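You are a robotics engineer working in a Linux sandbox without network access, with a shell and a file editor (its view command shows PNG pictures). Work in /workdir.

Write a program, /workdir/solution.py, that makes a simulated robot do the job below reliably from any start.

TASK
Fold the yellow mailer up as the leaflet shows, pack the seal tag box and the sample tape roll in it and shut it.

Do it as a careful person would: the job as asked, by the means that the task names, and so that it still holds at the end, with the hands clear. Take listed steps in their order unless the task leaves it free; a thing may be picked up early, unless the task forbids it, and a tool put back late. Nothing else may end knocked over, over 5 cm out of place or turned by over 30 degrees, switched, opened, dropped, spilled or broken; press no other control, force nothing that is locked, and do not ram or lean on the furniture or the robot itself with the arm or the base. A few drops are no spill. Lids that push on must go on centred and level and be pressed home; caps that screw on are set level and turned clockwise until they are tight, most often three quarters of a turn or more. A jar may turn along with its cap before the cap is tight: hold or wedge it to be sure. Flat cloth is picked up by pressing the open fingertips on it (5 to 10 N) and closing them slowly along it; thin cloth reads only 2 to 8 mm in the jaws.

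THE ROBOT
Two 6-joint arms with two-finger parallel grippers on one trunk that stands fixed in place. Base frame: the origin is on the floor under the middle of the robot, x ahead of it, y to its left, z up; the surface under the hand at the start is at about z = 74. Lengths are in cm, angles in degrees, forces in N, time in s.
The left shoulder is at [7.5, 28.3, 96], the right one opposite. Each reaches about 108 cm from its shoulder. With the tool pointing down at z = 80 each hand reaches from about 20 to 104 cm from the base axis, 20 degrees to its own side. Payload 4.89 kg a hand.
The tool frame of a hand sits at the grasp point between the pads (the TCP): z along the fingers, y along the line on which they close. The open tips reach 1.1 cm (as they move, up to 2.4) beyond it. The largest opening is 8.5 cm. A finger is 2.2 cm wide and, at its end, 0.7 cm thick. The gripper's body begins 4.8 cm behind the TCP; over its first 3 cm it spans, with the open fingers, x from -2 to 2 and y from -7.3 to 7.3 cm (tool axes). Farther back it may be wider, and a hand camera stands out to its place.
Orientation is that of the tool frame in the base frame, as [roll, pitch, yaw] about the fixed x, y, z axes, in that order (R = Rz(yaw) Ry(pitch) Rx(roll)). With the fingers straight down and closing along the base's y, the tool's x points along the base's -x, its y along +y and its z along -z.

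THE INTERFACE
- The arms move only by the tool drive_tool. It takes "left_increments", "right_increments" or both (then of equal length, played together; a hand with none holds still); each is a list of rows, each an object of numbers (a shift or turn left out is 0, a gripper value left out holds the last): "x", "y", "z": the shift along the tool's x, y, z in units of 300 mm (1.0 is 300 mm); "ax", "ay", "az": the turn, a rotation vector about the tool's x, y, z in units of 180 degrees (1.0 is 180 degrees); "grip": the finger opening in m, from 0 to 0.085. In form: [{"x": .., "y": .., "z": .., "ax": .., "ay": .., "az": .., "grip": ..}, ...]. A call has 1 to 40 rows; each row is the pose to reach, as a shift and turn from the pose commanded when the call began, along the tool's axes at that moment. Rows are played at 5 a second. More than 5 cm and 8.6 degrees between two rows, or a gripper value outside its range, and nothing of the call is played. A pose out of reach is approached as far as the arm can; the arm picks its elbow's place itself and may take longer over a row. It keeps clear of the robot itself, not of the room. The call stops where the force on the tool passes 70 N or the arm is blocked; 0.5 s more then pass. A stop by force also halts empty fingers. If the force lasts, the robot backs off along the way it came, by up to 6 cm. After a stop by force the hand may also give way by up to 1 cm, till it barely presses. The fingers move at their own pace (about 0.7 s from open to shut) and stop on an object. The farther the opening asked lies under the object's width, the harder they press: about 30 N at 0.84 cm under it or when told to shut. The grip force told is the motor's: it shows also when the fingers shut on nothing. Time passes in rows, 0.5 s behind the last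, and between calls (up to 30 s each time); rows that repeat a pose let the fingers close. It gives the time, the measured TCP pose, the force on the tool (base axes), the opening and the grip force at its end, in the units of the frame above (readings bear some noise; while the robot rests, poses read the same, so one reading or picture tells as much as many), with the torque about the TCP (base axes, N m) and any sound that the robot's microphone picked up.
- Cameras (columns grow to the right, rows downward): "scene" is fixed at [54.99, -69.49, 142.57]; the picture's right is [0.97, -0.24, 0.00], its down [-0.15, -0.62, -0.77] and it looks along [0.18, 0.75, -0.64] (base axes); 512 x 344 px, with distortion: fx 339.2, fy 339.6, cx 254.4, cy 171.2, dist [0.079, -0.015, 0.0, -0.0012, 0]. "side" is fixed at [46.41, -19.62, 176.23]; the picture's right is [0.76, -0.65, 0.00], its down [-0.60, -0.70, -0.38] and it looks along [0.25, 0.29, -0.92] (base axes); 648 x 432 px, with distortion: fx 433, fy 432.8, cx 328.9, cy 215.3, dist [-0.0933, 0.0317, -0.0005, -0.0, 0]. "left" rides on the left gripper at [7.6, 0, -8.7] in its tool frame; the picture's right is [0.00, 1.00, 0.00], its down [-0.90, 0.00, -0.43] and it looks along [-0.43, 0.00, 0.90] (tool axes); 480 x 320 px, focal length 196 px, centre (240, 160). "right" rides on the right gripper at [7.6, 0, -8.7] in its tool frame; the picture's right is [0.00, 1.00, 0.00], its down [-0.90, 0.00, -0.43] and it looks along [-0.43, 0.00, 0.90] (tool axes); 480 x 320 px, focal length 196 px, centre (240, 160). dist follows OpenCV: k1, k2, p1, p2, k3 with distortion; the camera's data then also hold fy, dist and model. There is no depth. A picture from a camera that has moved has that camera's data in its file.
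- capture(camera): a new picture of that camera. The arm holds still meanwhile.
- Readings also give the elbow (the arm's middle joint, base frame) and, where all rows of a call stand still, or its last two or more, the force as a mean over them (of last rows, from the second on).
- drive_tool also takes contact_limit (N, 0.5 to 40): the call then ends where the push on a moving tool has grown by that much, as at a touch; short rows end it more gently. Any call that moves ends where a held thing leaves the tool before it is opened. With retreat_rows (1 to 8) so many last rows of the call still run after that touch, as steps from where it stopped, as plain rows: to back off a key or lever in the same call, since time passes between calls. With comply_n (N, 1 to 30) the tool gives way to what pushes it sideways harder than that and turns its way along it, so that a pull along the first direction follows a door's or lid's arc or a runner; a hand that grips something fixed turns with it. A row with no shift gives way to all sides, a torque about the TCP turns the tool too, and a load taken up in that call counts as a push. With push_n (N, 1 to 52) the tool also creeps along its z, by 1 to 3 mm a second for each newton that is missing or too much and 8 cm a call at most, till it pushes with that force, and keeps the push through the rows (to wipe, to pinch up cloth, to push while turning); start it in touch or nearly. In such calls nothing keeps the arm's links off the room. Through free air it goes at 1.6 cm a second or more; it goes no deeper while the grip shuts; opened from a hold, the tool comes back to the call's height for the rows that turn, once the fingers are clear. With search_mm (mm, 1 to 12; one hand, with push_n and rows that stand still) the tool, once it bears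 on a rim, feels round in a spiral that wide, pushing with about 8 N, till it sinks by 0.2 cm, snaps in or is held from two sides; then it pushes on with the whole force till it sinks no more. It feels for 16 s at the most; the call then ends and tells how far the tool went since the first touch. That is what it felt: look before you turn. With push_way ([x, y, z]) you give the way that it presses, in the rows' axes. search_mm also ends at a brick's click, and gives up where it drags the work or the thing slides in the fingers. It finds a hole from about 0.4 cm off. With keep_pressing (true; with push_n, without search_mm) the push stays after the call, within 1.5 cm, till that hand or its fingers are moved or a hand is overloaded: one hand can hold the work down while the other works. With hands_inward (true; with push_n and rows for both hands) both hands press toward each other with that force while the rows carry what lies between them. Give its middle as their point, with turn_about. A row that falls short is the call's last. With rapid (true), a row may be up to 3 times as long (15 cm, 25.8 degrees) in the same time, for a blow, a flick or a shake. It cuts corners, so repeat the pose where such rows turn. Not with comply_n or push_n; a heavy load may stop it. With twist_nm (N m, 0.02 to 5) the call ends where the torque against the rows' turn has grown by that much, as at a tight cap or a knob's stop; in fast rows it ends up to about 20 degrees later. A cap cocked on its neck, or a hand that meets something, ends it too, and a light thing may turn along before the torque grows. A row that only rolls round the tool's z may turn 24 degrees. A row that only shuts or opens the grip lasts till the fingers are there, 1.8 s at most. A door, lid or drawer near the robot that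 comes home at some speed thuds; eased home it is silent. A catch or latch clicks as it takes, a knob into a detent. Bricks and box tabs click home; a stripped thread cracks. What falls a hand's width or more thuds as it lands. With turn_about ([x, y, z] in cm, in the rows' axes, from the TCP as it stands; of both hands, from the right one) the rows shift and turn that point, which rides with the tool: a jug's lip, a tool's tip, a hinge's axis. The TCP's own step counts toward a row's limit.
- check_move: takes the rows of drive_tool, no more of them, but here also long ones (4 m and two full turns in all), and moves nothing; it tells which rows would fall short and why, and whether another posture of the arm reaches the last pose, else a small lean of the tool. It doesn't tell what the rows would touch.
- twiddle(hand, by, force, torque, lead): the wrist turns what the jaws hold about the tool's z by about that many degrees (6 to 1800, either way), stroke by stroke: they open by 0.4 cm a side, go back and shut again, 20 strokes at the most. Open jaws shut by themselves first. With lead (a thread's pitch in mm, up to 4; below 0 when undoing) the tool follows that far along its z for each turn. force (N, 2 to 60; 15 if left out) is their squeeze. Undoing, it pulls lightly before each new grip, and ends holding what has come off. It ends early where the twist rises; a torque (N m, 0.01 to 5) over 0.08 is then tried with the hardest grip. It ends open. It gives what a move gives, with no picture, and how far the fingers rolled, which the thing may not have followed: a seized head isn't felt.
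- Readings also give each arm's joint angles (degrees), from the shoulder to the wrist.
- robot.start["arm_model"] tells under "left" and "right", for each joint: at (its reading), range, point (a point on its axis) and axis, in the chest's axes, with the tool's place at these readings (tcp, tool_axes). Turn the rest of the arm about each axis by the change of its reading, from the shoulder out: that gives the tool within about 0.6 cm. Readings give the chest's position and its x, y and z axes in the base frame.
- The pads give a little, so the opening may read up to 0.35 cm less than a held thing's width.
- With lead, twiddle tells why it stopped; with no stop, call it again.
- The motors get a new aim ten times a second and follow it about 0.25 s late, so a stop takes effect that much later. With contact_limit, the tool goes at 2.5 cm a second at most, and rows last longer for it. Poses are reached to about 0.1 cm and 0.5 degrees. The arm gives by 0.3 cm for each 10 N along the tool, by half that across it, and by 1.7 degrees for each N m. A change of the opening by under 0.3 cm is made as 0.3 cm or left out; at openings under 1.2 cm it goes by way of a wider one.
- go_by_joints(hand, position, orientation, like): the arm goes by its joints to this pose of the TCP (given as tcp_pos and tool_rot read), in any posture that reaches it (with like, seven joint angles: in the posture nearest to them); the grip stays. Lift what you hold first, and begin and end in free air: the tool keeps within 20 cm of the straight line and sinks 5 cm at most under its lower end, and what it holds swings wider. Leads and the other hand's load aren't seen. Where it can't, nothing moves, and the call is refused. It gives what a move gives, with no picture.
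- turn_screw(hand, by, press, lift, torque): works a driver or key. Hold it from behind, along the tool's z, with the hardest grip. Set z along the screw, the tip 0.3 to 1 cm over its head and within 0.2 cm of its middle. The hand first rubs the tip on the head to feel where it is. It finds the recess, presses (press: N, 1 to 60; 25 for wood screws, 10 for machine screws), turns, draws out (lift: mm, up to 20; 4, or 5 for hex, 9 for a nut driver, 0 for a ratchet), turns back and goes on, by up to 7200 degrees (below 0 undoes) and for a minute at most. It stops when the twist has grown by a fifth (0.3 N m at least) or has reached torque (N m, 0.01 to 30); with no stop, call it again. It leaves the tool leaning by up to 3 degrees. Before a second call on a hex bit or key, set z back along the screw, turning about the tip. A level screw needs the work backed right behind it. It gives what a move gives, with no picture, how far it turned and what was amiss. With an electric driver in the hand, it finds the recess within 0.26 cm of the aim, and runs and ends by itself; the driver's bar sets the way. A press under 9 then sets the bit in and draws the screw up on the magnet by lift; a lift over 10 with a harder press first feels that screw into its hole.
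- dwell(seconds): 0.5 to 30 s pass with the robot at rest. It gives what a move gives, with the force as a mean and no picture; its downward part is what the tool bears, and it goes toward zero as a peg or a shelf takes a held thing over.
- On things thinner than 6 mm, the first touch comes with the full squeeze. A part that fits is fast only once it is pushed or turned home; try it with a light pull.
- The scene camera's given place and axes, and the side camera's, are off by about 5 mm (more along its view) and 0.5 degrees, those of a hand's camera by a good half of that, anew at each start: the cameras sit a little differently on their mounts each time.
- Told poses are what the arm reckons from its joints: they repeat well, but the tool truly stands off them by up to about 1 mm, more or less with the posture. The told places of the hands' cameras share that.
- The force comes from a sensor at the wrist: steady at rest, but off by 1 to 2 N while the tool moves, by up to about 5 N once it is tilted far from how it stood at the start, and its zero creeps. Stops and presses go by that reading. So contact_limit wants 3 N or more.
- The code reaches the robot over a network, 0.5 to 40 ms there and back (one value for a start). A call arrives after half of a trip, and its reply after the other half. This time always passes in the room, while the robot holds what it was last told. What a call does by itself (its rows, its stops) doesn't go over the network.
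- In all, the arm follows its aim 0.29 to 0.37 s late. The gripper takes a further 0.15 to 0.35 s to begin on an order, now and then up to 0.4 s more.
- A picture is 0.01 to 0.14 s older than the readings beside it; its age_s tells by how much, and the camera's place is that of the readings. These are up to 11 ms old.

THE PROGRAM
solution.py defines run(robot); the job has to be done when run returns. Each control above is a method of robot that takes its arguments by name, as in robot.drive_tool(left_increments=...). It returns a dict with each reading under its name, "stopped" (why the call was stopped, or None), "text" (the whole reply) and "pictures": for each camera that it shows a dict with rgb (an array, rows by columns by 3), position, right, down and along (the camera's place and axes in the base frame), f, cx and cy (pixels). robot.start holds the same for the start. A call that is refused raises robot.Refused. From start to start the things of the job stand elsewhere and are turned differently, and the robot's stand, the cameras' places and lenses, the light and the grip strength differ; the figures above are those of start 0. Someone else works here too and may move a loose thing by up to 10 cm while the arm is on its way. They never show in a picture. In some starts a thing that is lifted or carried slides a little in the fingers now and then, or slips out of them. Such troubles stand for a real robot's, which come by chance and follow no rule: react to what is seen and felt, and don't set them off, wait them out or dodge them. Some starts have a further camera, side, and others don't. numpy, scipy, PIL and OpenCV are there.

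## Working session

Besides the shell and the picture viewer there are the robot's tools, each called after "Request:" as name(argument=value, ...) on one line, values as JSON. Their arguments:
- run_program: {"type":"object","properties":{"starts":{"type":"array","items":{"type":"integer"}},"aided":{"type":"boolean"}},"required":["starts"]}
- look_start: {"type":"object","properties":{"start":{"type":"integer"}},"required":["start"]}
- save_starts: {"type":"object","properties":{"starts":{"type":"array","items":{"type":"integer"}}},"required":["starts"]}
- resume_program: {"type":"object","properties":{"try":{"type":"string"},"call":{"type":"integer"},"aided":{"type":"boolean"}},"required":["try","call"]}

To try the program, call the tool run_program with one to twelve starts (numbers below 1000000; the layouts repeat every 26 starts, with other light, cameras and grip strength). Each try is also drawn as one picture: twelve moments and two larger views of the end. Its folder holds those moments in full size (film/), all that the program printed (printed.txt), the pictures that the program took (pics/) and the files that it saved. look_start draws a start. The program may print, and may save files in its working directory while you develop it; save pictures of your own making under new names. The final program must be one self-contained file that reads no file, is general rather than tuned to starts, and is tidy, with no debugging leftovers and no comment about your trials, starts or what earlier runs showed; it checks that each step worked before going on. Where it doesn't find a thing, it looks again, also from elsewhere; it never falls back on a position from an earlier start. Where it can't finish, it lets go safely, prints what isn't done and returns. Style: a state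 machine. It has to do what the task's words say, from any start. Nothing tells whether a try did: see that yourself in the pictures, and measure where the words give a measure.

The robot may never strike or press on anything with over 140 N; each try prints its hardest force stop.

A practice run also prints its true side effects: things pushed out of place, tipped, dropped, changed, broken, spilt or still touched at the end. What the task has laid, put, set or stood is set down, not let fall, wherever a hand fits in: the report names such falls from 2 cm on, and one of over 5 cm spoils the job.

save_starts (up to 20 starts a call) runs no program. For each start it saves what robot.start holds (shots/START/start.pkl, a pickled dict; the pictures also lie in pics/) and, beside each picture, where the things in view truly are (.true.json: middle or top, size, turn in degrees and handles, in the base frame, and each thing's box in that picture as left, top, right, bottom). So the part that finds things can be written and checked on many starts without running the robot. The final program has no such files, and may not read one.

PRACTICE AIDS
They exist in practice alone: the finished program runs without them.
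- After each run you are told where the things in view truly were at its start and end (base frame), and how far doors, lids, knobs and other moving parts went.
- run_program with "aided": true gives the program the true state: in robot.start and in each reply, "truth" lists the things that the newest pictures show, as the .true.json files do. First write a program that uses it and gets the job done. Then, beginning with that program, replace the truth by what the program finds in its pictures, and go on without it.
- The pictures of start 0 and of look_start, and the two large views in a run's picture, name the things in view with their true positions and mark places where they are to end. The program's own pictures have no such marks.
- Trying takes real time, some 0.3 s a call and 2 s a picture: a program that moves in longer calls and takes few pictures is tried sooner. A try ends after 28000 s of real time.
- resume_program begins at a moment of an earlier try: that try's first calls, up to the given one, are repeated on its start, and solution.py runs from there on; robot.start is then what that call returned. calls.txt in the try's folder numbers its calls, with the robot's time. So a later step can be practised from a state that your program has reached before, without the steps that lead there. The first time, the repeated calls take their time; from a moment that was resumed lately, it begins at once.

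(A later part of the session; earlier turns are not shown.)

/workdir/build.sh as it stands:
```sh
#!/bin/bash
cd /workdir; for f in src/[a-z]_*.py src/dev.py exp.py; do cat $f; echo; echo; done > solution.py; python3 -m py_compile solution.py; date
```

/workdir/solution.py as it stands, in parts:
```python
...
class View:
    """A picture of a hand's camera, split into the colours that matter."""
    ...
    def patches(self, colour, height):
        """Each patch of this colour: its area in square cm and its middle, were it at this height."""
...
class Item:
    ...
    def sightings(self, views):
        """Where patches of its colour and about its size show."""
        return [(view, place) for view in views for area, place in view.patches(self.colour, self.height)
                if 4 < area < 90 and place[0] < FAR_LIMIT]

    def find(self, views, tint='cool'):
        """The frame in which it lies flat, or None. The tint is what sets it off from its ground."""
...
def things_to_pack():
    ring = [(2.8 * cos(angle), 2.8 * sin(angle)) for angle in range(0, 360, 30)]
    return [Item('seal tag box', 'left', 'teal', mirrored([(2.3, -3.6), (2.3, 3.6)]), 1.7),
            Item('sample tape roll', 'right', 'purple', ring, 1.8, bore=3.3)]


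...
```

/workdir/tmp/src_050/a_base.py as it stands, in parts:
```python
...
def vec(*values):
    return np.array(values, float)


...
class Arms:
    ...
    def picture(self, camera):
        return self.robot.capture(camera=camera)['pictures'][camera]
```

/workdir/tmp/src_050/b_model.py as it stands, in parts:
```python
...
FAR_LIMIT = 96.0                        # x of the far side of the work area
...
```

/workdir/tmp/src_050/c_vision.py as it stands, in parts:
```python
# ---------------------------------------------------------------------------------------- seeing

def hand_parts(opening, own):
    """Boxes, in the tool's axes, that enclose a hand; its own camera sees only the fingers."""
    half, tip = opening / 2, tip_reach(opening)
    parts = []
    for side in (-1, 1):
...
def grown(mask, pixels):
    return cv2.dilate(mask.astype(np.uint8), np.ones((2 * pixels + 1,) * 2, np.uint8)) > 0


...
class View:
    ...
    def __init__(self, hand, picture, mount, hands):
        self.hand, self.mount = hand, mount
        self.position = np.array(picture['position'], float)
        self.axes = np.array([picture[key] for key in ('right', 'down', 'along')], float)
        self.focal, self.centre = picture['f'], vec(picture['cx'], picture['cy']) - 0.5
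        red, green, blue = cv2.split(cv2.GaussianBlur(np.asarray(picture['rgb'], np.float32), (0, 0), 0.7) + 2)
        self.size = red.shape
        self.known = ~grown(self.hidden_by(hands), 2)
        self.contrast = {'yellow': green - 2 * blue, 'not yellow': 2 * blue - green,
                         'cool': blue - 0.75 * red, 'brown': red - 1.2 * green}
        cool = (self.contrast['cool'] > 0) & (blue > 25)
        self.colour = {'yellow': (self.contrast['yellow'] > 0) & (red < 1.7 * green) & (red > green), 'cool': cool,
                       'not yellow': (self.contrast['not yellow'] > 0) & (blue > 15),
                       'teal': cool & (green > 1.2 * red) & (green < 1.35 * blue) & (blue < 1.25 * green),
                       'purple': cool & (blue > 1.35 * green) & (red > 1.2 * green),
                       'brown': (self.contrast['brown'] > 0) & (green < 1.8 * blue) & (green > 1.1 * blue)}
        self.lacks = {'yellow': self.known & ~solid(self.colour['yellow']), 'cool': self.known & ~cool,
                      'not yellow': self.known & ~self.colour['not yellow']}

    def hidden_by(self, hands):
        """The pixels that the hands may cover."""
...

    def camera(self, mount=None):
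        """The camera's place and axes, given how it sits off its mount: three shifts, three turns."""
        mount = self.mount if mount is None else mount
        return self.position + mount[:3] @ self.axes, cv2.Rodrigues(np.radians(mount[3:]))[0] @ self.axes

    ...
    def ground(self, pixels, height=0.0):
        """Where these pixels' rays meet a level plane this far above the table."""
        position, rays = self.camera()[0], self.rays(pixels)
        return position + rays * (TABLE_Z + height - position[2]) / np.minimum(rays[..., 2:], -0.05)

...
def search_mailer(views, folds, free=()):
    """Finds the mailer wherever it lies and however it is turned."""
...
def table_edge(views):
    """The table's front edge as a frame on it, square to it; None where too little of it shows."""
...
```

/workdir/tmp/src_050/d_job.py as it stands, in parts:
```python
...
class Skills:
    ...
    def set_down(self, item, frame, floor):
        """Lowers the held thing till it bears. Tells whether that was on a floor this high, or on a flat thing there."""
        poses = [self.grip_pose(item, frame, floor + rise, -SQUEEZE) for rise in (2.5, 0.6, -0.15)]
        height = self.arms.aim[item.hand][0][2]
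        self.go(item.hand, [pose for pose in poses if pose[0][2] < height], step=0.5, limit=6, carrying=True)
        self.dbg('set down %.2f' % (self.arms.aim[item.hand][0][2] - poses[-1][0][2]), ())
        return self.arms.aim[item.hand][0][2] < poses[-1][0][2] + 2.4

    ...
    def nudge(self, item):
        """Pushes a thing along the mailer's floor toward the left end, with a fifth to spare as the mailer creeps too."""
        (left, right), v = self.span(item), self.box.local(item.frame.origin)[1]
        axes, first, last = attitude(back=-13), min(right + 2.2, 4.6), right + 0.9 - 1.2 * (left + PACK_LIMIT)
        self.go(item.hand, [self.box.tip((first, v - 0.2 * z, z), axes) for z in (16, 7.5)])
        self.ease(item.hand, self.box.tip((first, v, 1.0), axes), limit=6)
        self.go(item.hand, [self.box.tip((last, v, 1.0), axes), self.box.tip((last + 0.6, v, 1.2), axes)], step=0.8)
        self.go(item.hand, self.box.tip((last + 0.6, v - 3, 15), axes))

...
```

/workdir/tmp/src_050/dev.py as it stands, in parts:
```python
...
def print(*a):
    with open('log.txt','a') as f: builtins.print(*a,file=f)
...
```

```bash
cd /workdir && ./build.sh && cat > tmp/pv.py <<'P'
import sys,json,numpy as np,cv2
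sys.path.insert(0,'/workdir')
import solution as S
def load(path,opening=8.5,gain=None):
    j=json.load(open(path.replace('.png','.json')))
    rgb=cv2.imread(path)[:,:,::-1].copy()
    if gain is not None: rgb=np.clip(rgb*np.array(gain),0,255).round().astype(np.uint8)
    j['rgb']=rgb
    hand='left' if 'left' in path.split('/')[-1] else 'right'
    r,d,a=(np.array(j[k]) for k in('right','down','along'))
    x=-0.9*d-0.43*a; x/=np.linalg.norm(x); z=np.cross(x,r)
    axes=np.c_[x,r,z]; pos=np.array(j['position'])-axes@np.array([7.6,0,-8.7])
    return S.View(hand,j,np.zeros(6),{hand:(pos,axes,opening)}),rgb
if __name__=='__main__':
    v,rgb=load('runs/050_start132/pics/006_left.png',7.4)
    it=S.things_to_pack()[0]
    print([(p.round(1)) for _,p in it.sightings([v])], list(v.patches('teal',1.7)))
    print(it.find([v]),it.score)
    m=np.zeros_like(rgb); m[v.colour['cool']]=(90,90,90); m[v.colour['teal']]=(0,255,255); m[v.colour['yellow']]=(255,255,0); m[v.colour['brown']&~v.colour['cool']]=(120,60,0)
    cv2.imwrite('tmp/a.png',cv2.resize(np.hstack([rgb,m])[:,:,::-1],None,fx=1.5,fy=1.5))
P
python3 tmp/pv.py
```

```text
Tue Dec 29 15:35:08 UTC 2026
[array([65.8, 21.1, 75.7])] [(np.float64(15.176446672968785), array([65.79, 21.06, 75.7 ]))]
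None 0.6091954022988506
```

View /workdir/tmp/a.png

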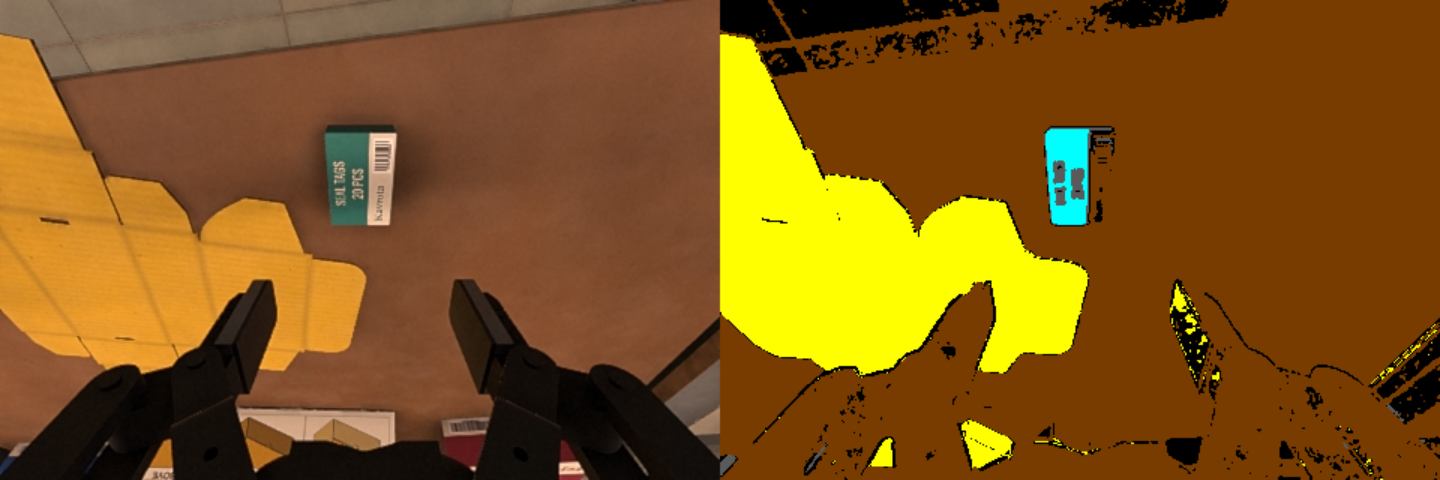

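```bash
cd /workdir && cat > tmp/cast.py <<'P'
import sys,glob,numpy as np,cv2,re
sys.path.insert(0,'tmp'); import pv
seen=set()
for d in sorted(glob.glob('runs/04[4-9]_start*')+glob.glob('runs/050_start*')+glob.glob('runs/04[0-3]_start*')):
    s=int(d.split('start')[1])
    if s in seen: continue
    fs=sorted(glob.glob(d+'/pics/00[2-9]_left.png'))[:1]+sorted(glob.glob(d+'/pics/00[2-9]_right.png'))[:1]
    if len(fs)<2: continue
    seen.add(s); out='%3d'%s
    for f in fs:
        v,rgb=pv.load(f,0); rgb=rgb.astype(float)+2
        yy,xx=np.mgrid[:320,:480]; g=v.ground(np.dstack([xx,yy]))
        tab=v.known&(g[...,0]>62)&(g[...,0]<90)&(abs(g[...,1])<50)&~pv.S.grown(v.colour['yellow'],4)
        fl=v.known&(g[...,0]<48)&(g[...,0]>30)&~pv.S.grown(v.colour['yellow'],4)
        for m in tab,v.colour['yellow']&v.known,fl:
            c=rgb[m]
            out+=' | %.2f %.2f %3.0f'%(np.median(c[:,0]/c[:,1]),np.median(c[:,2]/c[:,1]),np.median(c[:,1])) if len(c)>100 else ' |              '
        out+=' |'
    print(out)
P
python3 tmp/cast.py
```

```text
  0 | 1.41 0.71  88 | 1.32 0.33 163 | 1.02 0.89 131 | | 1.43 0.69  79 | 1.33 0.32 147 | 1.03 0.88 118 |
 14 | 1.39 0.73  85 | 1.30 0.33 151 | 1.01 0.91 131 | | 1.38 0.73  84 | 1.29 0.33 147 | 1.00 0.91 125 |
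  3 | 1.31 0.75  78 | 1.24 0.34 143 | 0.95 0.93 128 | | 1.38 0.72  80 | 1.30 0.33 142 | 1.01 0.90 120 |
  5 | 1.39 0.73  84 | 1.29 0.34 147 | 1.01 0.91 121 | | 1.37 0.73  90 | 1.28 0.34 157 | 1.00 0.90 125 |
  6 | 1.39 0.76  80 | 1.31 0.35 144 | 1.02 0.94 117 | | 1.35 0.77  77 | 1.26 0.35 142 | 0.99 0.95 111 |
  7 | 1.35 0.76  78 | 1.26 0.35 142 | 0.98 0.95 123 | | 1.33 0.77  84 | 1.24 0.35 150 | 0.97 0.95 130 |
  8 | 1.40 0.71  81 | 1.31 0.32 149 | 1.01 0.90 133 | | 1.44 0.70  75 | 1.34 0.32 138 | 1.04 0.88 128 |
  9 | 1.44 0.71  78 | 1.34 0.32 137 | 1.06 0.89 105 | | 1.40 0.71  82 | 1.31 0.32 145 | 1.02 0.89 110 |
 10 | 1.42 0.71  71 | 1.32 0.32 127 | 1.04 0.89 106 | | 1.38 0.73  89 | 1.29 0.34 159 | 1.02 0.90 139 |
 11 | 1.42 0.69  84 | 1.33 0.31 152 | 1.03 0.87 130 | | 1.39 0.71  69 | 1.29 0.32 125 | 1.00 0.90 102 |
 13 | 1.40 0.70  79 | 1.31 0.32 144 | 1.02 0.88 137 | | 1.43 0.70  66 | 1.34 0.31 122 | 1.04 0.88 111 |
 15 | 1.43 0.70  79 | 1.31 0.32 141 | 1.03 0.88 124 | | 1.36 0.73  90 | 1.25 0.34 166 | 0.99 0.91 150 |
 16 | 1.43 0.72  99 | 1.31 0.35 179 | 1.03 0.93 141 | | 1.41 0.73  93 | 1.30 0.35 167 | 1.02 0.93 135 |
 17 | 1.44 0.71  70 | 1.35 0.32 125 | 1.06 0.88 107 | | 1.49 0.69  77 | 1.39 0.31 139 | 1.10 0.86 115 |
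 18 | 1.37 0.71  80 | 1.28 0.32 143 | 1.00 0.89 120 | | 1.43 0.68  95 | 1.34 0.31 166 | 1.05 0.84 128 |
 19 | 1.48 0.68  70 | 1.40 0.30 125 | 1.08 0.84 110 | | 1.45 0.71  69 | 1.37 0.32 126 | 1.07 0.88 114 |
 26 | 1.41 0.72  79 | 1.31 0.33 145 | 1.03 0.90 105 | | 1.40 0.72  99 | 1.31 0.34 178 | 1.03 0.89 125 |
 29 | 1.41 0.67  73 | 1.32 0.30 131 | 1.02 0.85 105 | | 1.41 0.68  76 | 1.33 0.31 134 | 1.03 0.86 114 |
 32 | 1.38 0.72  92 | 1.28 0.33 168 | 1.00 0.90 141 | | 1.39 0.72 100 | 1.29 0.34 183 | 1.01 0.90 169 |
 45 | 1.39 0.68  67 | 1.30 0.30 121 | 1.00 0.86 106 | | 1.43 0.67  69 | 1.33 0.30 126 | 1.03 0.84 109 |
 46 | 1.36 0.72  87 | 1.28 0.33 157 | 1.00 0.90 125 | | 1.36 0.69  80 | 1.27 0.32 143 | 0.99 0.86 116 |
 47 | 1.45 0.71  83 | 1.36 0.32 152 | 1.05 0.89 126 | | 1.41 0.70  69 | 1.31 0.31 127 | 1.02 0.88 108 |
 48 | 1.46 0.68  70 | 1.36 0.30 132 | 1.06 0.86 101 | | 1.45 0.68  81 | 1.35 0.31 151 | 1.06 0.85 112 |
 49 | 1.41 0.73  67 | 1.32 0.33 127 | 1.02 0.91 111 | | 1.39 0.74  63 | 1.31 0.34 116 | 1.01 0.93 103 |
 50 | 1.38 0.69  65 | 1.29 0.30 123 | 0.97 0.91 113 | | 1.39 0.67  62 | 1.29 0.30 118 | 0.98 0.88 111 |
 51 | 1.40 0.70  93 | 1.29 0.33 169 | 1.02 0.87 129 | | 1.41 0.69  91 | 1.30 0.32 168 | 1.03 0.85 125 |
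105 | 1.39 0.70 100 | 1.27 0.33 177 | 1.02 0.87 127 | | 1.41 0.70  91 | 1.29 0.33 163 | 1.03 0.86 125 |
106 | 1.41 0.71  79 | 1.32 0.32 143 | 1.02 0.90 122 | | 1.38 0.71  81 | 1.29 0.32 147 | 1.00 0.89 123 |
108 | 1.33 0.74  72 | 1.25 0.33 133 | 0.96 0.94 118 | | 1.44 0.70  65 | 1.35 0.31 119 | 1.03 0.89 106 |
109 | 1.40 0.70  69 | 1.31 0.31 124 | 1.01 0.89 103 | | 1.46 0.69  76 | 1.36 0.31 137 | 1.05 0.87 121 |
111 | 1.40 0.71 103 | 1.30 0.33 183 | 1.03 0.87 150 | | 1.32 0.74 110 | 1.23 0.35 195 | 0.98 0.91 161 |
112 | 1.36 0.70  69 | 1.28 0.31 125 | 0.98 0.90 105 | | 1.41 0.68  72 | 1.32 0.31 129 | 1.02 0.87 107 |
113 | 1.43 0.70  72 | 1.34 0.32 132 | 1.03 0.90 116 | | 1.45 0.69  69 | 1.35 0.31 126 | 1.04 0.88 120 |
114 | 1.35 0.69  79 | 1.27 0.31 145 | 0.98 0.88 117 | | 1.45 0.65  72 | 1.35 0.29 131 | 1.06 0.84 109 |
130 | 1.39 0.70  91 | 1.30 0.33 163 | 1.02 0.88 129 | | 1.38 0.75  93 | 1.28 0.35 173 | 1.01 0.93 143 |
132 | 1.62 0.65  81 | 1.51 0.29 146 | 1.18 0.81 116 | | 1.46 0.68  81 | 1.36 0.31 145 | 1.07 0.86 115 |
135 | 1.37 0.75 103 | 1.28 0.35 177 | 1.01 0.92 142 | | 1.35 0.75  96 | 1.27 0.35 166 | 0.99 0.92 136 |
136 | 1.36 0.71  80 | 1.28 0.33 143 | 1.00 0.88 109 | | 1.38 0.73  76 | 1.30 0.33 138 | 1.02 0.89 106 |
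139 | 1.41 0.68  86 | 1.32 0.31 150 | 1.03 0.86 112 | | 1.39 0.70  80 | 1.30 0.32 142 | 1.02 0.88 111 |
145 | 1.44 0.72  99 | 1.33 0.34 174 | 1.05 0.89 144 | | 1.45 0.71  97 | 1.33 0.33 179 | 1.06 0.87 139 |
146 | 1.43 0.72  66 | 1.34 0.32 122 | 1.04 0.91  98 | | 1.44 0.74  78 | 1.35 0.34 143 | 1.05 0.92 118 |
147 | 1.44 0.69  83 | 1.34 0.31 150 | 1.03 0.89 130 | | 1.47 0.67  80 | 1.36 0.30 142 | 1.05 0.86 125 |
148 | 1.42 0.72  83 | 1.32 0.33 147 | 1.04 0.89 111 | | 1.42 0.71  96 | 1.32 0.33 169 | 1.04 0.87 140 |
149 | 1.32 0.73  72 | 1.24 0.33 128 | 0.96 0.91 111 | | 1.34 0.72  76 | 1.26 0.33 137 | 0.98 0.89 118 |
150 | 1.37 0.71  81 | 1.28 0.32 148 | 0.99 0.90 141 | | 1.18 0.78  86 | 1.12 0.36 156 | 0.86 0.97 135 |
153 | 1.46 0.71  96 | 1.34 0.33 171 | 1.06 0.89 144 | | 1.44 0.70  95 | 1.33 0.32 169 | 1.05 0.87 147 |
```

```bash
cd /workdir && cat > tmp/cast2.py <<'P'
import sys,glob,numpy as np,cv2,re
sys.path.insert(0,'tmp'); import pv
for d,h in (('runs/050_start150','right'),('runs/050_start132','left')):
    for f in sorted(glob.glob(d+'/pics/*_%s.png'%h))[:36]:
        v,rgb=pv.load(f,4); rgb=rgb.astype(float)+2
        yy,xx=np.mgrid[:320,:480]; g=v.ground(np.dstack([xx,yy]))
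        tab=v.known&(g[...,0]>62)&(g[...,0]<90)&(abs(g[...,1])<50)&~pv.S.grown(v.colour['yellow'],4)
        out=f[5:]
        for m in tab,v.colour['yellow']&v.known:
            c=rgb[m]
            out+=' | %.2f %.2f %3.0f %6d'%(np.median(c[:,0]/c[:,1]),np.median(c[:,2]/c[:,1]),np.median(c[:,1]),len(c)) if len(c)>100 else ' |              '
        print(out)
P
python3 tmp/cast2.py
```

```text
050_start150/pics/000_right.png | 1.20 0.77  92  11984 | 1.12 0.36 168  12055
050_start150/pics/003_right.png | 1.18 0.78  86  24699 | 1.12 0.36 155  13008
050_start150/pics/018_right.png | 1.18 0.78  81  24576 | 1.12 0.36 148  13039
050_start150/pics/027_right.png | 1.19 0.77  81  23725 | 1.12 0.36 149  16391
050_start150/pics/036_right.png | 1.19 0.78  88  24091 | 1.12 0.36 163  17130
050_start150/pics/040_right.png | 1.18 0.78  92  24123 | 1.12 0.36 170  17118
050_start150/pics/043_right.png | 1.19 0.77  82  22252 | 1.12 0.35 153  20217
050_start150/pics/047_right.png | 1.19 0.78  80  14396 | 1.12 0.35 148  28654
050_start150/pics/068_right.png | 1.19 0.77  86  29430 | 1.12 0.36 151  29894
050_start150/pics/078_right.png | 1.19 0.77  89  28687 | 1.12 0.36 155  31292
050_start150/pics/091_right.png | 1.19 0.77  81  24546 | 1.13 0.35 141  36117
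050_start150/pics/109_right.png | 1.19 0.77  87  26860 | 1.15 0.35 126  32040
050_start150/pics/132_right.png | 1.19 0.77  81  22892 | 1.16 0.34 118  37207
050_start150/pics/148_right.png | 1.20 0.76  89  20300 | 1.15 0.34 139  15513
050_start150/pics/155_right.png | 1.19 0.77  89  22941 | 1.16 0.34 131  36775
050_start150/pics/178_right.png | 1.20 0.76  85  25729 | 1.16 0.33  85  19160
050_start150/pics/184_right.png | 1.20 0.77  88  25554 | 1.16 0.34 103  23089
050_start150/pics/208_right.png | 1.19 0.77  81  32130 | 1.17 0.33  97  19883
050_start150/pics/222_right.png | 1.19 0.77  81  33834 | 1.16 0.33  95  18019
050_start150/pics/231_right.png | 1.19 0.77  86  33605 | 1.16 0.34 102  18097
050_start150/pics/234_right.png | 1.20 0.76  89  40576 |              
050_start150/pics/245_right.png | 1.19 0.77  85  33919 | 1.16 0.34  98  17120
050_start150/pics/258_right.png | 1.19 0.77  86  33764 | 1.16 0.34  99  17284
050_start150/pics/271_right.png | 1.19 0.77  83  33101 | 1.16 0.33  91  18020
050_start150/pics/286_right.png | 1.19 0.77  83  37096 | 1.17 0.30  84  13694
050_start150/pics/301_right.png | 1.20 0.77  90  28412 | 1.18 0.28 128   6066
050_start150/pics/313_right.png | 1.20 0.76  80  28239 | 1.18 0.28 115   6129
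050_start132/pics/000_left.png | 1.63 0.65  94  23244 | 1.47 0.30 174  13163
050_start132/pics/002_left.png | 1.62 0.65  81  24098 | 1.51 0.29 146  13926
050_start132/pics/006_left.png | 1.63 0.64  76  42562 | 1.51 0.29 148  24061
050_start132/pics/008_left.png | 1.61 0.66  92  24116 | 1.50 0.30 164  13750
050_start132/pics/012_left.png | 1.63 0.64  79  42705 | 1.50 0.30 154  24104
050_start132/pics/014_left.png | 1.62 0.65  81  24249 | 1.51 0.29 146  13726
050_start132/pics/018_left.png | 1.63 0.64  80  42372 | 1.50 0.30 155  24313
050_start132/pics/020_left.png | 1.62 0.65  82  24194 | 1.51 0.29 147  13841
050_start132/pics/024_left.png | 1.63 0.64  82  43122 | 1.50 0.30 158  23907
050_start132/pics/026_left.png | 1.62 0.65  75  24188 | 1.51 0.29 135  13841
050_start132/pics/030_left.png | 1.64 0.64  75  42703 | 1.51 0.29 147  24203
050_start132/pics/032_left.png | 1.62 0.65  84  24144 | 1.51 0.29 150  13800
050_start132/pics/036_left.png | 1.63 0.64  80  43146 | 1.50 0.30 156  23937
050_start132/pics/038_left.png | 1.62 0.65  81  24200 | 1.51 0.29 146  13842
```

```bash
cd /workdir && python3 - <<'P'
import re
f='src/c_vision.py'; s=open(f).read()
old="""        red, green, blue = cv2.split(cv2.GaussianBlur(np.asarray(picture['rgb'], np.float32), (0, 0), 0.7) + 2)
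        self.size = red.shape
        self.known = ~grown(self.hidden_by(hands), 2)
"""
new="""        rgb = cv2.GaussianBlur(np.asarray(picture['rgb'], np.float32), (0, 0), 0.7) + 2
        self.size = rgb.shape[:2]
        self.known = ~grown(self.hidden_by(hands), 2)
        red, green, blue = cv2.split(rgb / self.colour_cast(rgb))
"""
assert old in s; s=s.replace(old,new)
old="""    def camera(self, mount=None):"""
new="""    def colour_cast(self, rgb):
        \"\"\"The camera's gains for red, green and blue, as the bare table top in the work area shows them.\"\"\"
        pixels = np.argwhere(self.known[::4, ::4]) * 4
        x, y, _ = self.ground(pixels[:, ::-1]).T
        gains = rgb[tuple(pixels.T)] / TABLE_TINT
        gains /= gains[:, 1:2]
        bare = (np.abs(gains - 1) < 0.3).all(1) & (62 < x) & (x < FAR_LIMIT) & (np.abs(y) < 50)
        self.score = bare.sum(), np.median(gains[bare], axis=0)
        return np.median(gains[bare], axis=0) if bare.sum() > 100 else np.ones(3)

    def camera(self, mount=None):"""
s=s.replace(old,new,1)
s=s.replace("""# ---------------------------------------------------------------------------------------- seeing

""","""# ---------------------------------------------------------------------------------------- seeing

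TABLE_TINT = vec(1.4, 1.0, 0.71)        # the table top's red, green and blue in a picture with no colour cast


""",1)
open(f,'w').write(s)
P
./build.sh; python3 tmp/pv.py; cat > tmp/cast3.py <<'P'
import sys,glob,numpy as np,cv2,re,warnings
sys.path.insert(0,'tmp'); import pv
from multiprocessing import Pool
def one(d):
    out=d[5:]
    for h in 'left','right':
        r=[pv.load(f,4)[0].score for f in sorted(glob.glob(d+'/pics/*_%s.png'%h))[1:]]
        n=np.array([a for a,_ in r]); g=np.array([b for _,b in r])
        out+=' | n>=%4d r %.3f..%.3f b %.3f..%.3f'%(n.min(),g[:,0].min(),g[:,0].max(),g[:,2].min(),g[:,2].max())
    return out
with Pool(4) as p:
    for o in p.map(one,sorted(glob.glob('runs/04[67]_start*')+glob.glob('runs/050_start*'))): print(o)
P
python3 tmp/cast3.py
```

```text
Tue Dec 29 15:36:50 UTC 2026
[array([65.6, 21.2, 75.7])] [(np.float64(17.99678570020723), array([65.64, 21.17, 75.7 ]))]
<solution.Frame object at 0x7fa7c3351320> 0.9476221079691517
046_start26 | n>=1520 r 1.010..1.023 b 0.989..1.010 | n>=1552 r 1.003..1.017 b 0.995..1.016
046_start29 | n>=1273 r 1.000..1.015 b 0.930..0.951 | n>=1373 r 1.008..1.021 b 0.942..0.960
046_start32 | n>=1409 r 0.984..0.993 b 0.984..1.005 | n>=1262 r 0.993..1.004 b 0.986..1.013
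046_start45 | n>=1360 r 0.992..1.001 b 0.939..0.955 | n>=1362 r 1.014..1.039 b 0.900..0.943
046_start46 | n>=1347 r 0.974..0.985 b 1.001..1.018 | n>=1386 r 0.969..0.982 b 0.954..0.976
046_start47 | n>=1404 r 1.038..1.054 b 0.969..0.995 | n>=1301 r 1.005..1.023 b 0.954..0.982
046_start48 | n>=1540 r 1.040..1.057 b 0.930..0.959 | n>=1506 r 1.035..1.050 b 0.934..0.954
046_start49 | n>=1373 r 1.005..1.019 b 0.996..1.033 | n>=1203 r 0.990..1.003 b 1.001..1.046
046_start50 | n>=1330 r 0.978..0.993 b 0.949..0.976 | n>=1238 r 0.986..1.012 b 0.908..0.954
046_start51 | n>=1521 r 0.998..1.012 b 0.956..0.987 | n>=1508 r 1.005..1.015 b 0.943..0.971
047_start105 | n>= 916 r 0.991..1.001 b 0.962..0.988 | n>=1458 r 1.004..1.017 b 0.953..0.978
047_start106 | n>=1408 r 1.007..1.019 b 0.982..1.001 | n>=1312 r 0.985..0.999 b 0.973..0.996
047_start108 | n>=1221 r 0.945..0.959 b 1.016..1.037 | n>=1185 r 1.022..1.042 b 0.960..0.990
047_start109 | n>=1415 r 0.997..1.011 b 0.970..0.989 | n>=1355 r 1.038..1.052 b 0.956..0.976
047_start111 | n>=1371 r 1.000..1.010 b 0.972..0.999 | n>=1331 r 0.946..0.964 b 1.019..1.043
047_start112 | n>=1335 r 0.966..0.978 b 0.965..0.990 | n>=1401 r 1.005..1.016 b 0.931..0.958
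047_start113 | n>=1447 r 1.020..1.035 b 0.964..0.985 | n>=1409 r 1.028..1.054 b 0.940..0.979
047_start114 | n>=1470 r 0.966..0.983 b 0.946..0.977 | n>=1172 r 1.033..1.059 b 0.892..0.931
050_start130 | n>=1513 r 0.994..1.004 b 0.974..0.992 | n>=1371 r 0.983..0.995 b 1.032..1.053
050_start132 | n>=1751 r 1.149..1.169 b 0.897..0.924 | n>=1722 r 1.042..1.046 b 0.959..0.963
050_start135 | n>=1362 r 0.977..0.995 b 1.022..1.056 | n>=1271 r 0.967..0.981 b 1.026..1.047
050_start136 | n>=1378 r 0.972..0.989 b 0.981..1.004 | n>=1342 r 0.983..1.005 b 1.001..1.031
050_start139 | n>=1526 r 1.010..1.024 b 0.940..0.962 | n>=1477 r 0.991..1.013 b 0.959..0.993
050_start145 | n>=1412 r 1.026..1.036 b 0.984..1.005 | n>=1316 r 1.035..1.044 b 0.960..0.994
050_start146 | n>=1369 r 1.021..1.039 b 0.983..1.013 | n>=1236 r 1.025..1.039 b 1.021..1.045
050_start147 | n>=1379 r 1.027..1.045 b 0.954..0.976 | n>=1236 r 1.050..1.069 b 0.918..0.948
050_start148 | n>=1405 r 1.009..1.025 b 0.988..1.017 | n>=1348 r 1.012..1.025 b 0.977..0.997
050_start149 | n>=1324 r 0.942..0.954 b 1.010..1.029 | n>=1288 r 0.958..0.973 b 0.991..1.014
050_start150 | n>=1403 r 0.978..0.991 b 0.982..1.005 | n>=1180 r 0.846..0.859 b 1.066..1.094
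050_start153 | n>=1412 r 1.035..1.049 b 0.981..0.999 | n>=1359 r 1.028..1.038 b 0.961..0.978
```

View /workdir/tmp/a.png

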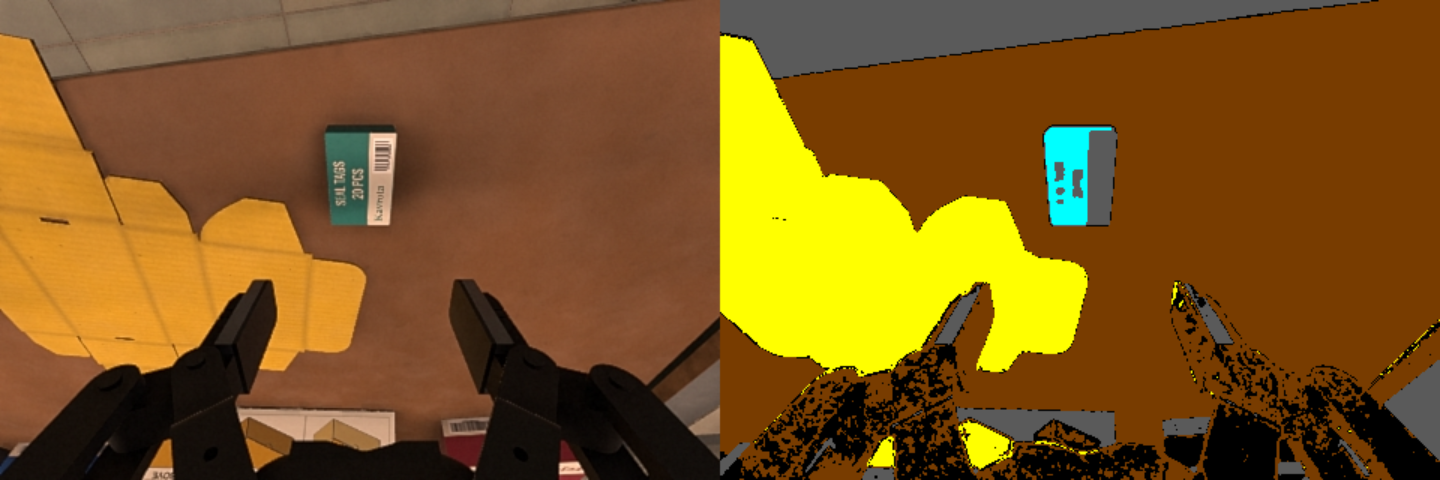

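```bash
cd /workdir && cat > tmp/cast4.py <<'P'
import sys,glob,json,numpy as np,cv2
sys.path.insert(0,'/workdir'); import solution as S
from multiprocessing import Pool
cv2.setNumThreads(1)
def pose(j):
    r,d,a=(np.array(j[k]) for k in('right','down','along'))
    x=-0.9*d-0.43*a; x/=np.linalg.norm(x); axes=np.c_[x,r,np.cross(x,r)]
    return np.array(j['position'])-axes@np.array([7.6,0,-8.7]),axes,0.0
CASES={'plain':((1,1,1),0,0),'warm':((1.2,1,.85),0,0),'cold':((.82,1,1.15),0,0),'green':((.85,1,.85),0,0),'pink':((1.15,1,1.15),0,0),
 'dark':((.55,.55,.55),0,3),'bright':((1.4,1.4,1.4),0,0),'blur':((1,1,1),1.3,0),'grain':((1,1,1),0,9)}
def one(d):
    fs={h:sorted(glob.glob(d+'/pics/00[2-9]_%s.png'%h))[0] for h in S.HANDS}
    js={h:json.load(open(f.replace('.png','.json'))) for h,f in fs.items()}
    hands={h:pose(j) for h,j in js.items()}; out=d[5:]; ref=None
    for name,(g,blur,noise) in CASES.items():
        views=[]
        for h in S.HANDS:
            im=cv2.imread(fs[h])[:,:,::-1].astype(np.float32)*g
            if blur: im=cv2.GaussianBlur(im,(0,0),blur)
            im=np.clip(im+np.random.randn(*im.shape)*noise,0,255).round().astype(np.uint8)
            views.append(S.View(h,{**js[h],'rgb':im},np.zeros(6),hands))
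        box,_,m=S.search_mailer(views,{}); e=S.table_edge(views); its=S.things_to_pack(); fr=[i.find(views) for i in its]
        vals=[box and box.origin[:2],e and e.origin[:2]]+[f and f.origin[:2] for f in fr]
        ref=ref or vals
        err=max(9 if a is None or b is None else np.linalg.norm(a-b) for a,b in zip(vals,ref))
        out+=' |%s %.2f %.2f %.2f e%.1f'%(name[:2],m,its[0].score,its[1].score,err)
    return out
with Pool(4) as p:
    for o in p.map(one,sorted(glob.glob('runs/047_start*')+glob.glob('runs/050_start*'))): print(o)
P
time OMP_NUM_THREADS=1 OPENBLAS_NUM_THREADS=1 python3 tmp/cast4.py
```

```text
047_start105 |pl 0.97 0.95 0.86 e0.0 |wa 0.97 0.96 0.85 e0.0 |co 0.97 0.96 0.87 e0.0 |gr 0.97 0.95 0.86 e0.0 |pi 0.97 0.96 0.86 e0.0 |da 0.97 0.95 0.87 e0.0 |br 0.97 0.95 0.86 e0.0 |bl 0.97 0.96 0.81 e0.0 |gr 0.97 0.95 0.83 e0.0
047_start106 |pl 0.96 0.94 0.83 e0.0 |wa 0.96 0.94 0.83 e0.0 |co 0.96 0.94 0.84 e0.0 |gr 0.96 0.94 0.83 e0.0 |pi 0.96 0.94 0.83 e0.0 |da 0.97 0.93 0.83 e0.9 |br 0.96 0.96 0.84 e0.0 |bl 0.97 0.94 0.81 e0.1 |gr 0.97 0.93 0.83 e0.1
047_start108 |pl 0.96 0.94 0.81 e0.0 |wa 0.96 0.94 0.81 e0.0 |co 0.96 0.95 0.81 e1.0 |gr 0.96 0.94 0.81 e1.0 |pi 0.96 0.95 0.81 e0.9 |da 0.96 0.84 0.77 e1.0 |br 0.96 0.95 0.82 e0.0 |bl 0.96 0.94 0.81 e1.0 |gr 0.96 0.90 0.85 e0.1
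047_start109 |pl 0.97 0.90 0.85 e0.0 |wa 0.97 0.90 0.85 e0.1 |co 0.97 0.90 0.85 e0.0 |gr 0.97 0.90 0.85 e0.5 |pi 0.97 0.91 0.85 e0.0 |da 0.97 0.86 0.86 e0.5 |br 0.97 0.91 0.85 e0.0 |bl 0.97 0.91 0.84 e0.3 |gr 0.97 0.90 0.84 e0.2
047_start111 |pl 0.97 0.94 0.80 e0.0 |wa 0.97 0.94 0.81 e0.0 |co 0.97 0.94 0.81 e0.0 |gr 0.97 0.94 0.80 e0.0 |pi 0.98 0.94 0.81 e0.0 |da 0.97 0.93 0.81 e0.0 |br 0.91 0.94 0.81 e0.1 |bl 0.97 0.94 0.83 e0.0 |gr 0.97 0.91 0.84 e0.1
047_start112 |pl 0.97 0.87 0.80 e0.0 |wa 0.97 0.87 0.80 e0.0 |co 0.97 0.90 0.80 e0.2 |gr 0.97 0.87 0.81 e0.0 |pi 0.97 0.87 0.81 e0.0 |da 0.97 0.86 0.74 e0.7 |br 0.97 0.87 0.82 e0.0 |bl 0.97 0.88 0.77 e0.1 |gr 0.97 0.86 0.80 e0.1
047_start113 |pl 0.98 0.95 0.87 e0.0 |wa 0.97 0.94 0.87 e0.0 |co 0.97 0.92 0.87 e0.0 |gr 0.97 0.94 0.87 e0.0 |pi 0.97 0.95 0.87 e0.0 |da 0.97 0.92 0.89 e0.1 |br 0.97 0.94 0.87 e0.0 |bl 0.98 0.94 0.84 e0.1 |gr 0.97 0.93 0.82 e0.7
047_start114 |pl 0.96 0.96 0.91 e0.0 |wa 0.96 0.95 0.90 e0.0 |co 0.96 0.96 0.91 e0.0 |gr 0.96 0.96 0.91 e0.0 |pi 0.96 0.96 0.90 e0.0 |da 0.97 0.95 0.90 e0.0 |br 0.96 0.96 0.90 e0.0 |bl 0.96 0.94 0.87 e0.9 |gr 0.97 0.96 0.88 e1.0
050_start130 |pl 0.97 0.90 0.83 e0.0 |wa 0.97 0.91 0.83 e0.0 |co 0.97 0.90 0.82 e0.0 |gr 0.97 0.90 0.82 e0.2 |pi 0.97 0.91 0.82 e0.3 |da 0.97 0.89 0.82 e0.2 |br 0.97 0.91 0.82 e0.0 |bl 0.97 0.90 0.80 e0.5 |gr 0.97 0.91 0.79 e0.2
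050_start132 |pl 0.97 0.95 0.81 e0.0 |wa 0.68 0.95 0.82 e0.1 |co 0.97 0.95 0.80 e0.0 |gr 0.97 0.95 0.81 e0.0 |pi 0.69 0.95 0.81 e0.1 |da 0.97 0.94 0.78 e0.1 |br 0.96 0.97 0.82 e0.1 |bl 0.97 0.96 0.75 e0.2 |gr 0.97 0.95 0.78 e0.5
050_start135 |pl 0.96 0.92 0.80 e0.0 |wa 0.96 0.93 0.80 e0.8 |co 0.96 0.92 0.85 e0.8 |gr 0.96 0.92 0.80 e0.8 |pi 0.96 0.93 0.80 e0.0 |da 0.96 0.91 0.81 e0.8 |br 0.96 0.92 0.80 e0.0 |bl 0.96 0.91 0.81 e0.8 |gr 0.96 0.91 0.78 e0.1
050_start136 |pl 0.97 0.92 0.86 e0.0 |wa 0.97 0.93 0.87 e0.0 |co 0.97 0.93 0.86 e0.0 |gr 0.97 0.93 0.86 e0.0 |pi 0.97 0.92 0.86 e0.0 |da 0.97 0.90 0.88 e0.1 |br 0.97 0.93 0.87 e0.0 |bl 0.98 0.92 0.86 e0.0 |gr 0.97 0.94 0.86 e0.1
050_start139 |pl 0.94 0.94 0.85 e0.0 |wa 0.94 0.92 0.84 e0.0 |co 0.94 0.93 0.85 e0.0 |gr 0.94 0.94 0.84 e0.0 |pi 0.94 0.93 0.85 e0.0 |da 0.94 0.91 0.85 e1.0 |br 0.94 0.91 0.85 e0.0 |bl 0.94 0.92 0.83 e1.1 |gr 0.94 0.93 0.82 e0.6
050_start145 |pl 0.96 0.96 0.81 e0.0 |wa 0.96 0.96 0.81 e1.1 |co 0.96 0.96 0.79 e1.1 |gr 0.96 0.96 0.78 e0.3 |pi 0.96 0.96 0.78 e1.1 |da 0.96 0.96 0.78 e1.1 |br 0.60 0.97 0.78 e1.1 |bl 0.96 0.96 0.76 e0.3 |gr 0.95 0.95 0.83 e1.2
050_start146 |pl 0.96 0.94 0.83 e0.0 |wa 0.96 0.94 0.84 e0.0 |co 0.96 0.94 0.83 e0.0 |gr 0.96 0.94 0.84 e0.0 |pi 0.96 0.94 0.84 e1.0 |da 0.96 0.91 0.83 e0.2 |br 0.96 0.94 0.84 e1.0 |bl 0.96 0.93 0.82 e1.0 |gr 0.96 0.94 0.83 e0.5
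050_start147 |pl 0.98 0.89 0.83 e0.0 |wa 0.98 0.89 0.84 e0.4 |co 0.98 0.89 0.84 e0.4 |gr 0.98 0.89 0.83 e0.0 |pi 0.98 0.89 0.84 e0.0 |da 0.98 0.87 0.86 e0.4 |br 0.98 0.89 0.83 e0.4 |bl 0.98 0.88 0.85 e0.2 |gr 0.98 0.87 0.85 e0.4
050_start148 |pl 0.98 0.91 0.81 e0.0 |wa 0.98 0.90 0.81 e0.0 |co 0.98 0.91 0.81 e0.0 |gr 0.98 0.90 0.81 e0.0 |pi 0.98 0.91 0.81 e0.0 |da 0.98 0.90 0.78 e0.1 |br 0.98 0.91 0.81 e0.0 |bl 0.98 0.89 0.78 e0.1 |gr 0.98 0.90 0.78 e0.1
050_start149 |pl 0.95 0.96 0.84 e0.0 |wa 0.96 0.96 0.84 e0.0 |co 0.95 0.96 0.84 e0.0 |gr 0.96 0.96 0.84 e0.0 |pi 0.95 0.96 0.84 e0.0 |da 0.95 0.95 0.83 e1.0 |br 0.95 0.96 0.84 e0.0 |bl 0.95 0.94 0.80 e1.0 |gr 0.96 0.92 0.85 e0.1
050_start150 |pl 0.97 0.96 0.84 e0.0 |wa 0.97 0.94 0.83 e0.0 |co 0.97 0.95 0.84 e0.0 |gr 0.97 0.96 0.84 e0.0 |pi 0.97 0.95 0.84 e0.0 |da 0.97 0.94 0.83 e0.1 |br 0.97 0.94 0.84 e0.0 |bl 0.97 0.92 0.81 e0.2 |gr 0.97 0.92 0.82 e0.1
050_start153 |pl 0.97 0.92 0.82 e0.0 |wa 0.97 0.92 0.85 e0.1 |co 0.97 0.92 0.82 e0.1 |gr 0.97 0.92 0.84 e0.1 |pi 0.97 0.91 0.82 e0.1 |da 0.97 0.91 0.85 e0.1 |br 0.92 0.92 0.83 e0.1 |bl 0.97 0.90 0.78 e0.7 |gr 0.97 0.94 0.77 e0.1
real	2m23.154s
user	4m40.849s
sys	0m1.899s
```

```bash
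cd /workdir && python3 - <<'P'
f='src/c_vision.py'; s=open(f).read()
old="""        self.colour = {'yellow': (self.contrast['yellow'] > 0) & (red < 1.7 * green) & (red > green), 'cool': cool,
                       'not yellow': (self.contrast['not yellow'] > 0) & (blue > 15),
"""
new="""        self.colour = {'yellow': (self.contrast['yellow'] > 0) & (red < 1.7 * green) & (red > 0.85 * green),
                       'not yellow': (self.contrast['not yellow'] > 0) & (blue > 15), 'cool': cool,
"""
assert old in s; s=s.replace(old,new)
s=s.replace("np.abs(gains - 1) < 0.3)","np.abs(gains - 1) < 0.35)")
s=s.replace("        self.score = bare.sum(), np.median(gains[bare], axis=0)\n","")
open(f,'w').write(s)
f='src/d_job.py'; s=open(f).read()
s=s.replace('''"""Lowers the held thing till it bears. Tells whether that was on a floor this high, or on a flat thing there."""''','''"""Lowers the held thing till it bears. Tells whether that was on this floor, or on a flat thing there."""''')
s=s.replace('''"""Pushes a thing along the mailer's floor toward the left end, with a fifth to spare as the mailer creeps too."""''','''"""Pushes a thing along the floor to the left end, with a fifth to spare as the mailer creeps too."""''')
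open(f,'w').write(s)
P
./build.sh; cat > tmp/cast5.py <<'P'
import sys,glob,numpy as np,cv2
sys.path.insert(0,'tmp'); import pv
from multiprocessing import Pool
def one(d):
    worst=(0,'')
    for f in sorted(glob.glob(d+'/pics/*_left.png')+glob.glob(d+'/pics/*_right.png'))[2:]:
        v,rgb=pv.load(f,4); rgb=cv2.GaussianBlur(rgb.astype(np.float32),(0,0),.7)+2; rgb=rgb/v.colour_cast(rgb)
        worst=max(worst,((v.colour['yellow']&v.known&(rgb[...,0]<=rgb[...,1])).sum(),f))
    return worst
with Pool(4) as p:
    for o in sorted(p.map(one,sorted(glob.glob('runs/04[67]_start*')+glob.glob('runs/050_start*'))))[-6:]: print(o)
P
python3 tmp/cast5.py; ./final.sh; awk 'length>120{print FILENAME": "FNR": "length}' solution.py; python3 -m pyflakes solution.py 2>&1 | head; grep -n -i -E "dbg|score|show\(|cmp|record|open\(|pickle|truth" solution.py
```

```text
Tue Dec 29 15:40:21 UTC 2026
(np.int64(2), 'runs/050_start149/pics/294_left.png')
(np.int64(3), 'runs/050_start148/pics/170_left.png')
(np.int64(3), 'runs/050_start150/pics/286_right.png')
(np.int64(6), 'runs/046_start46/pics/286_left.png')
(np.int64(9), 'runs/047_start109/pics/265_left.png')
(np.int64(14), 'runs/046_start50/pics/251_left.png')
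 1484  8710 72995 solution.py
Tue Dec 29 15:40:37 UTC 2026
python3.13: No module named pyflakes
627:        score, frame = max(fits, key=lambda fit: fit[0])
628:        return frame if score > 0.65 else None
```

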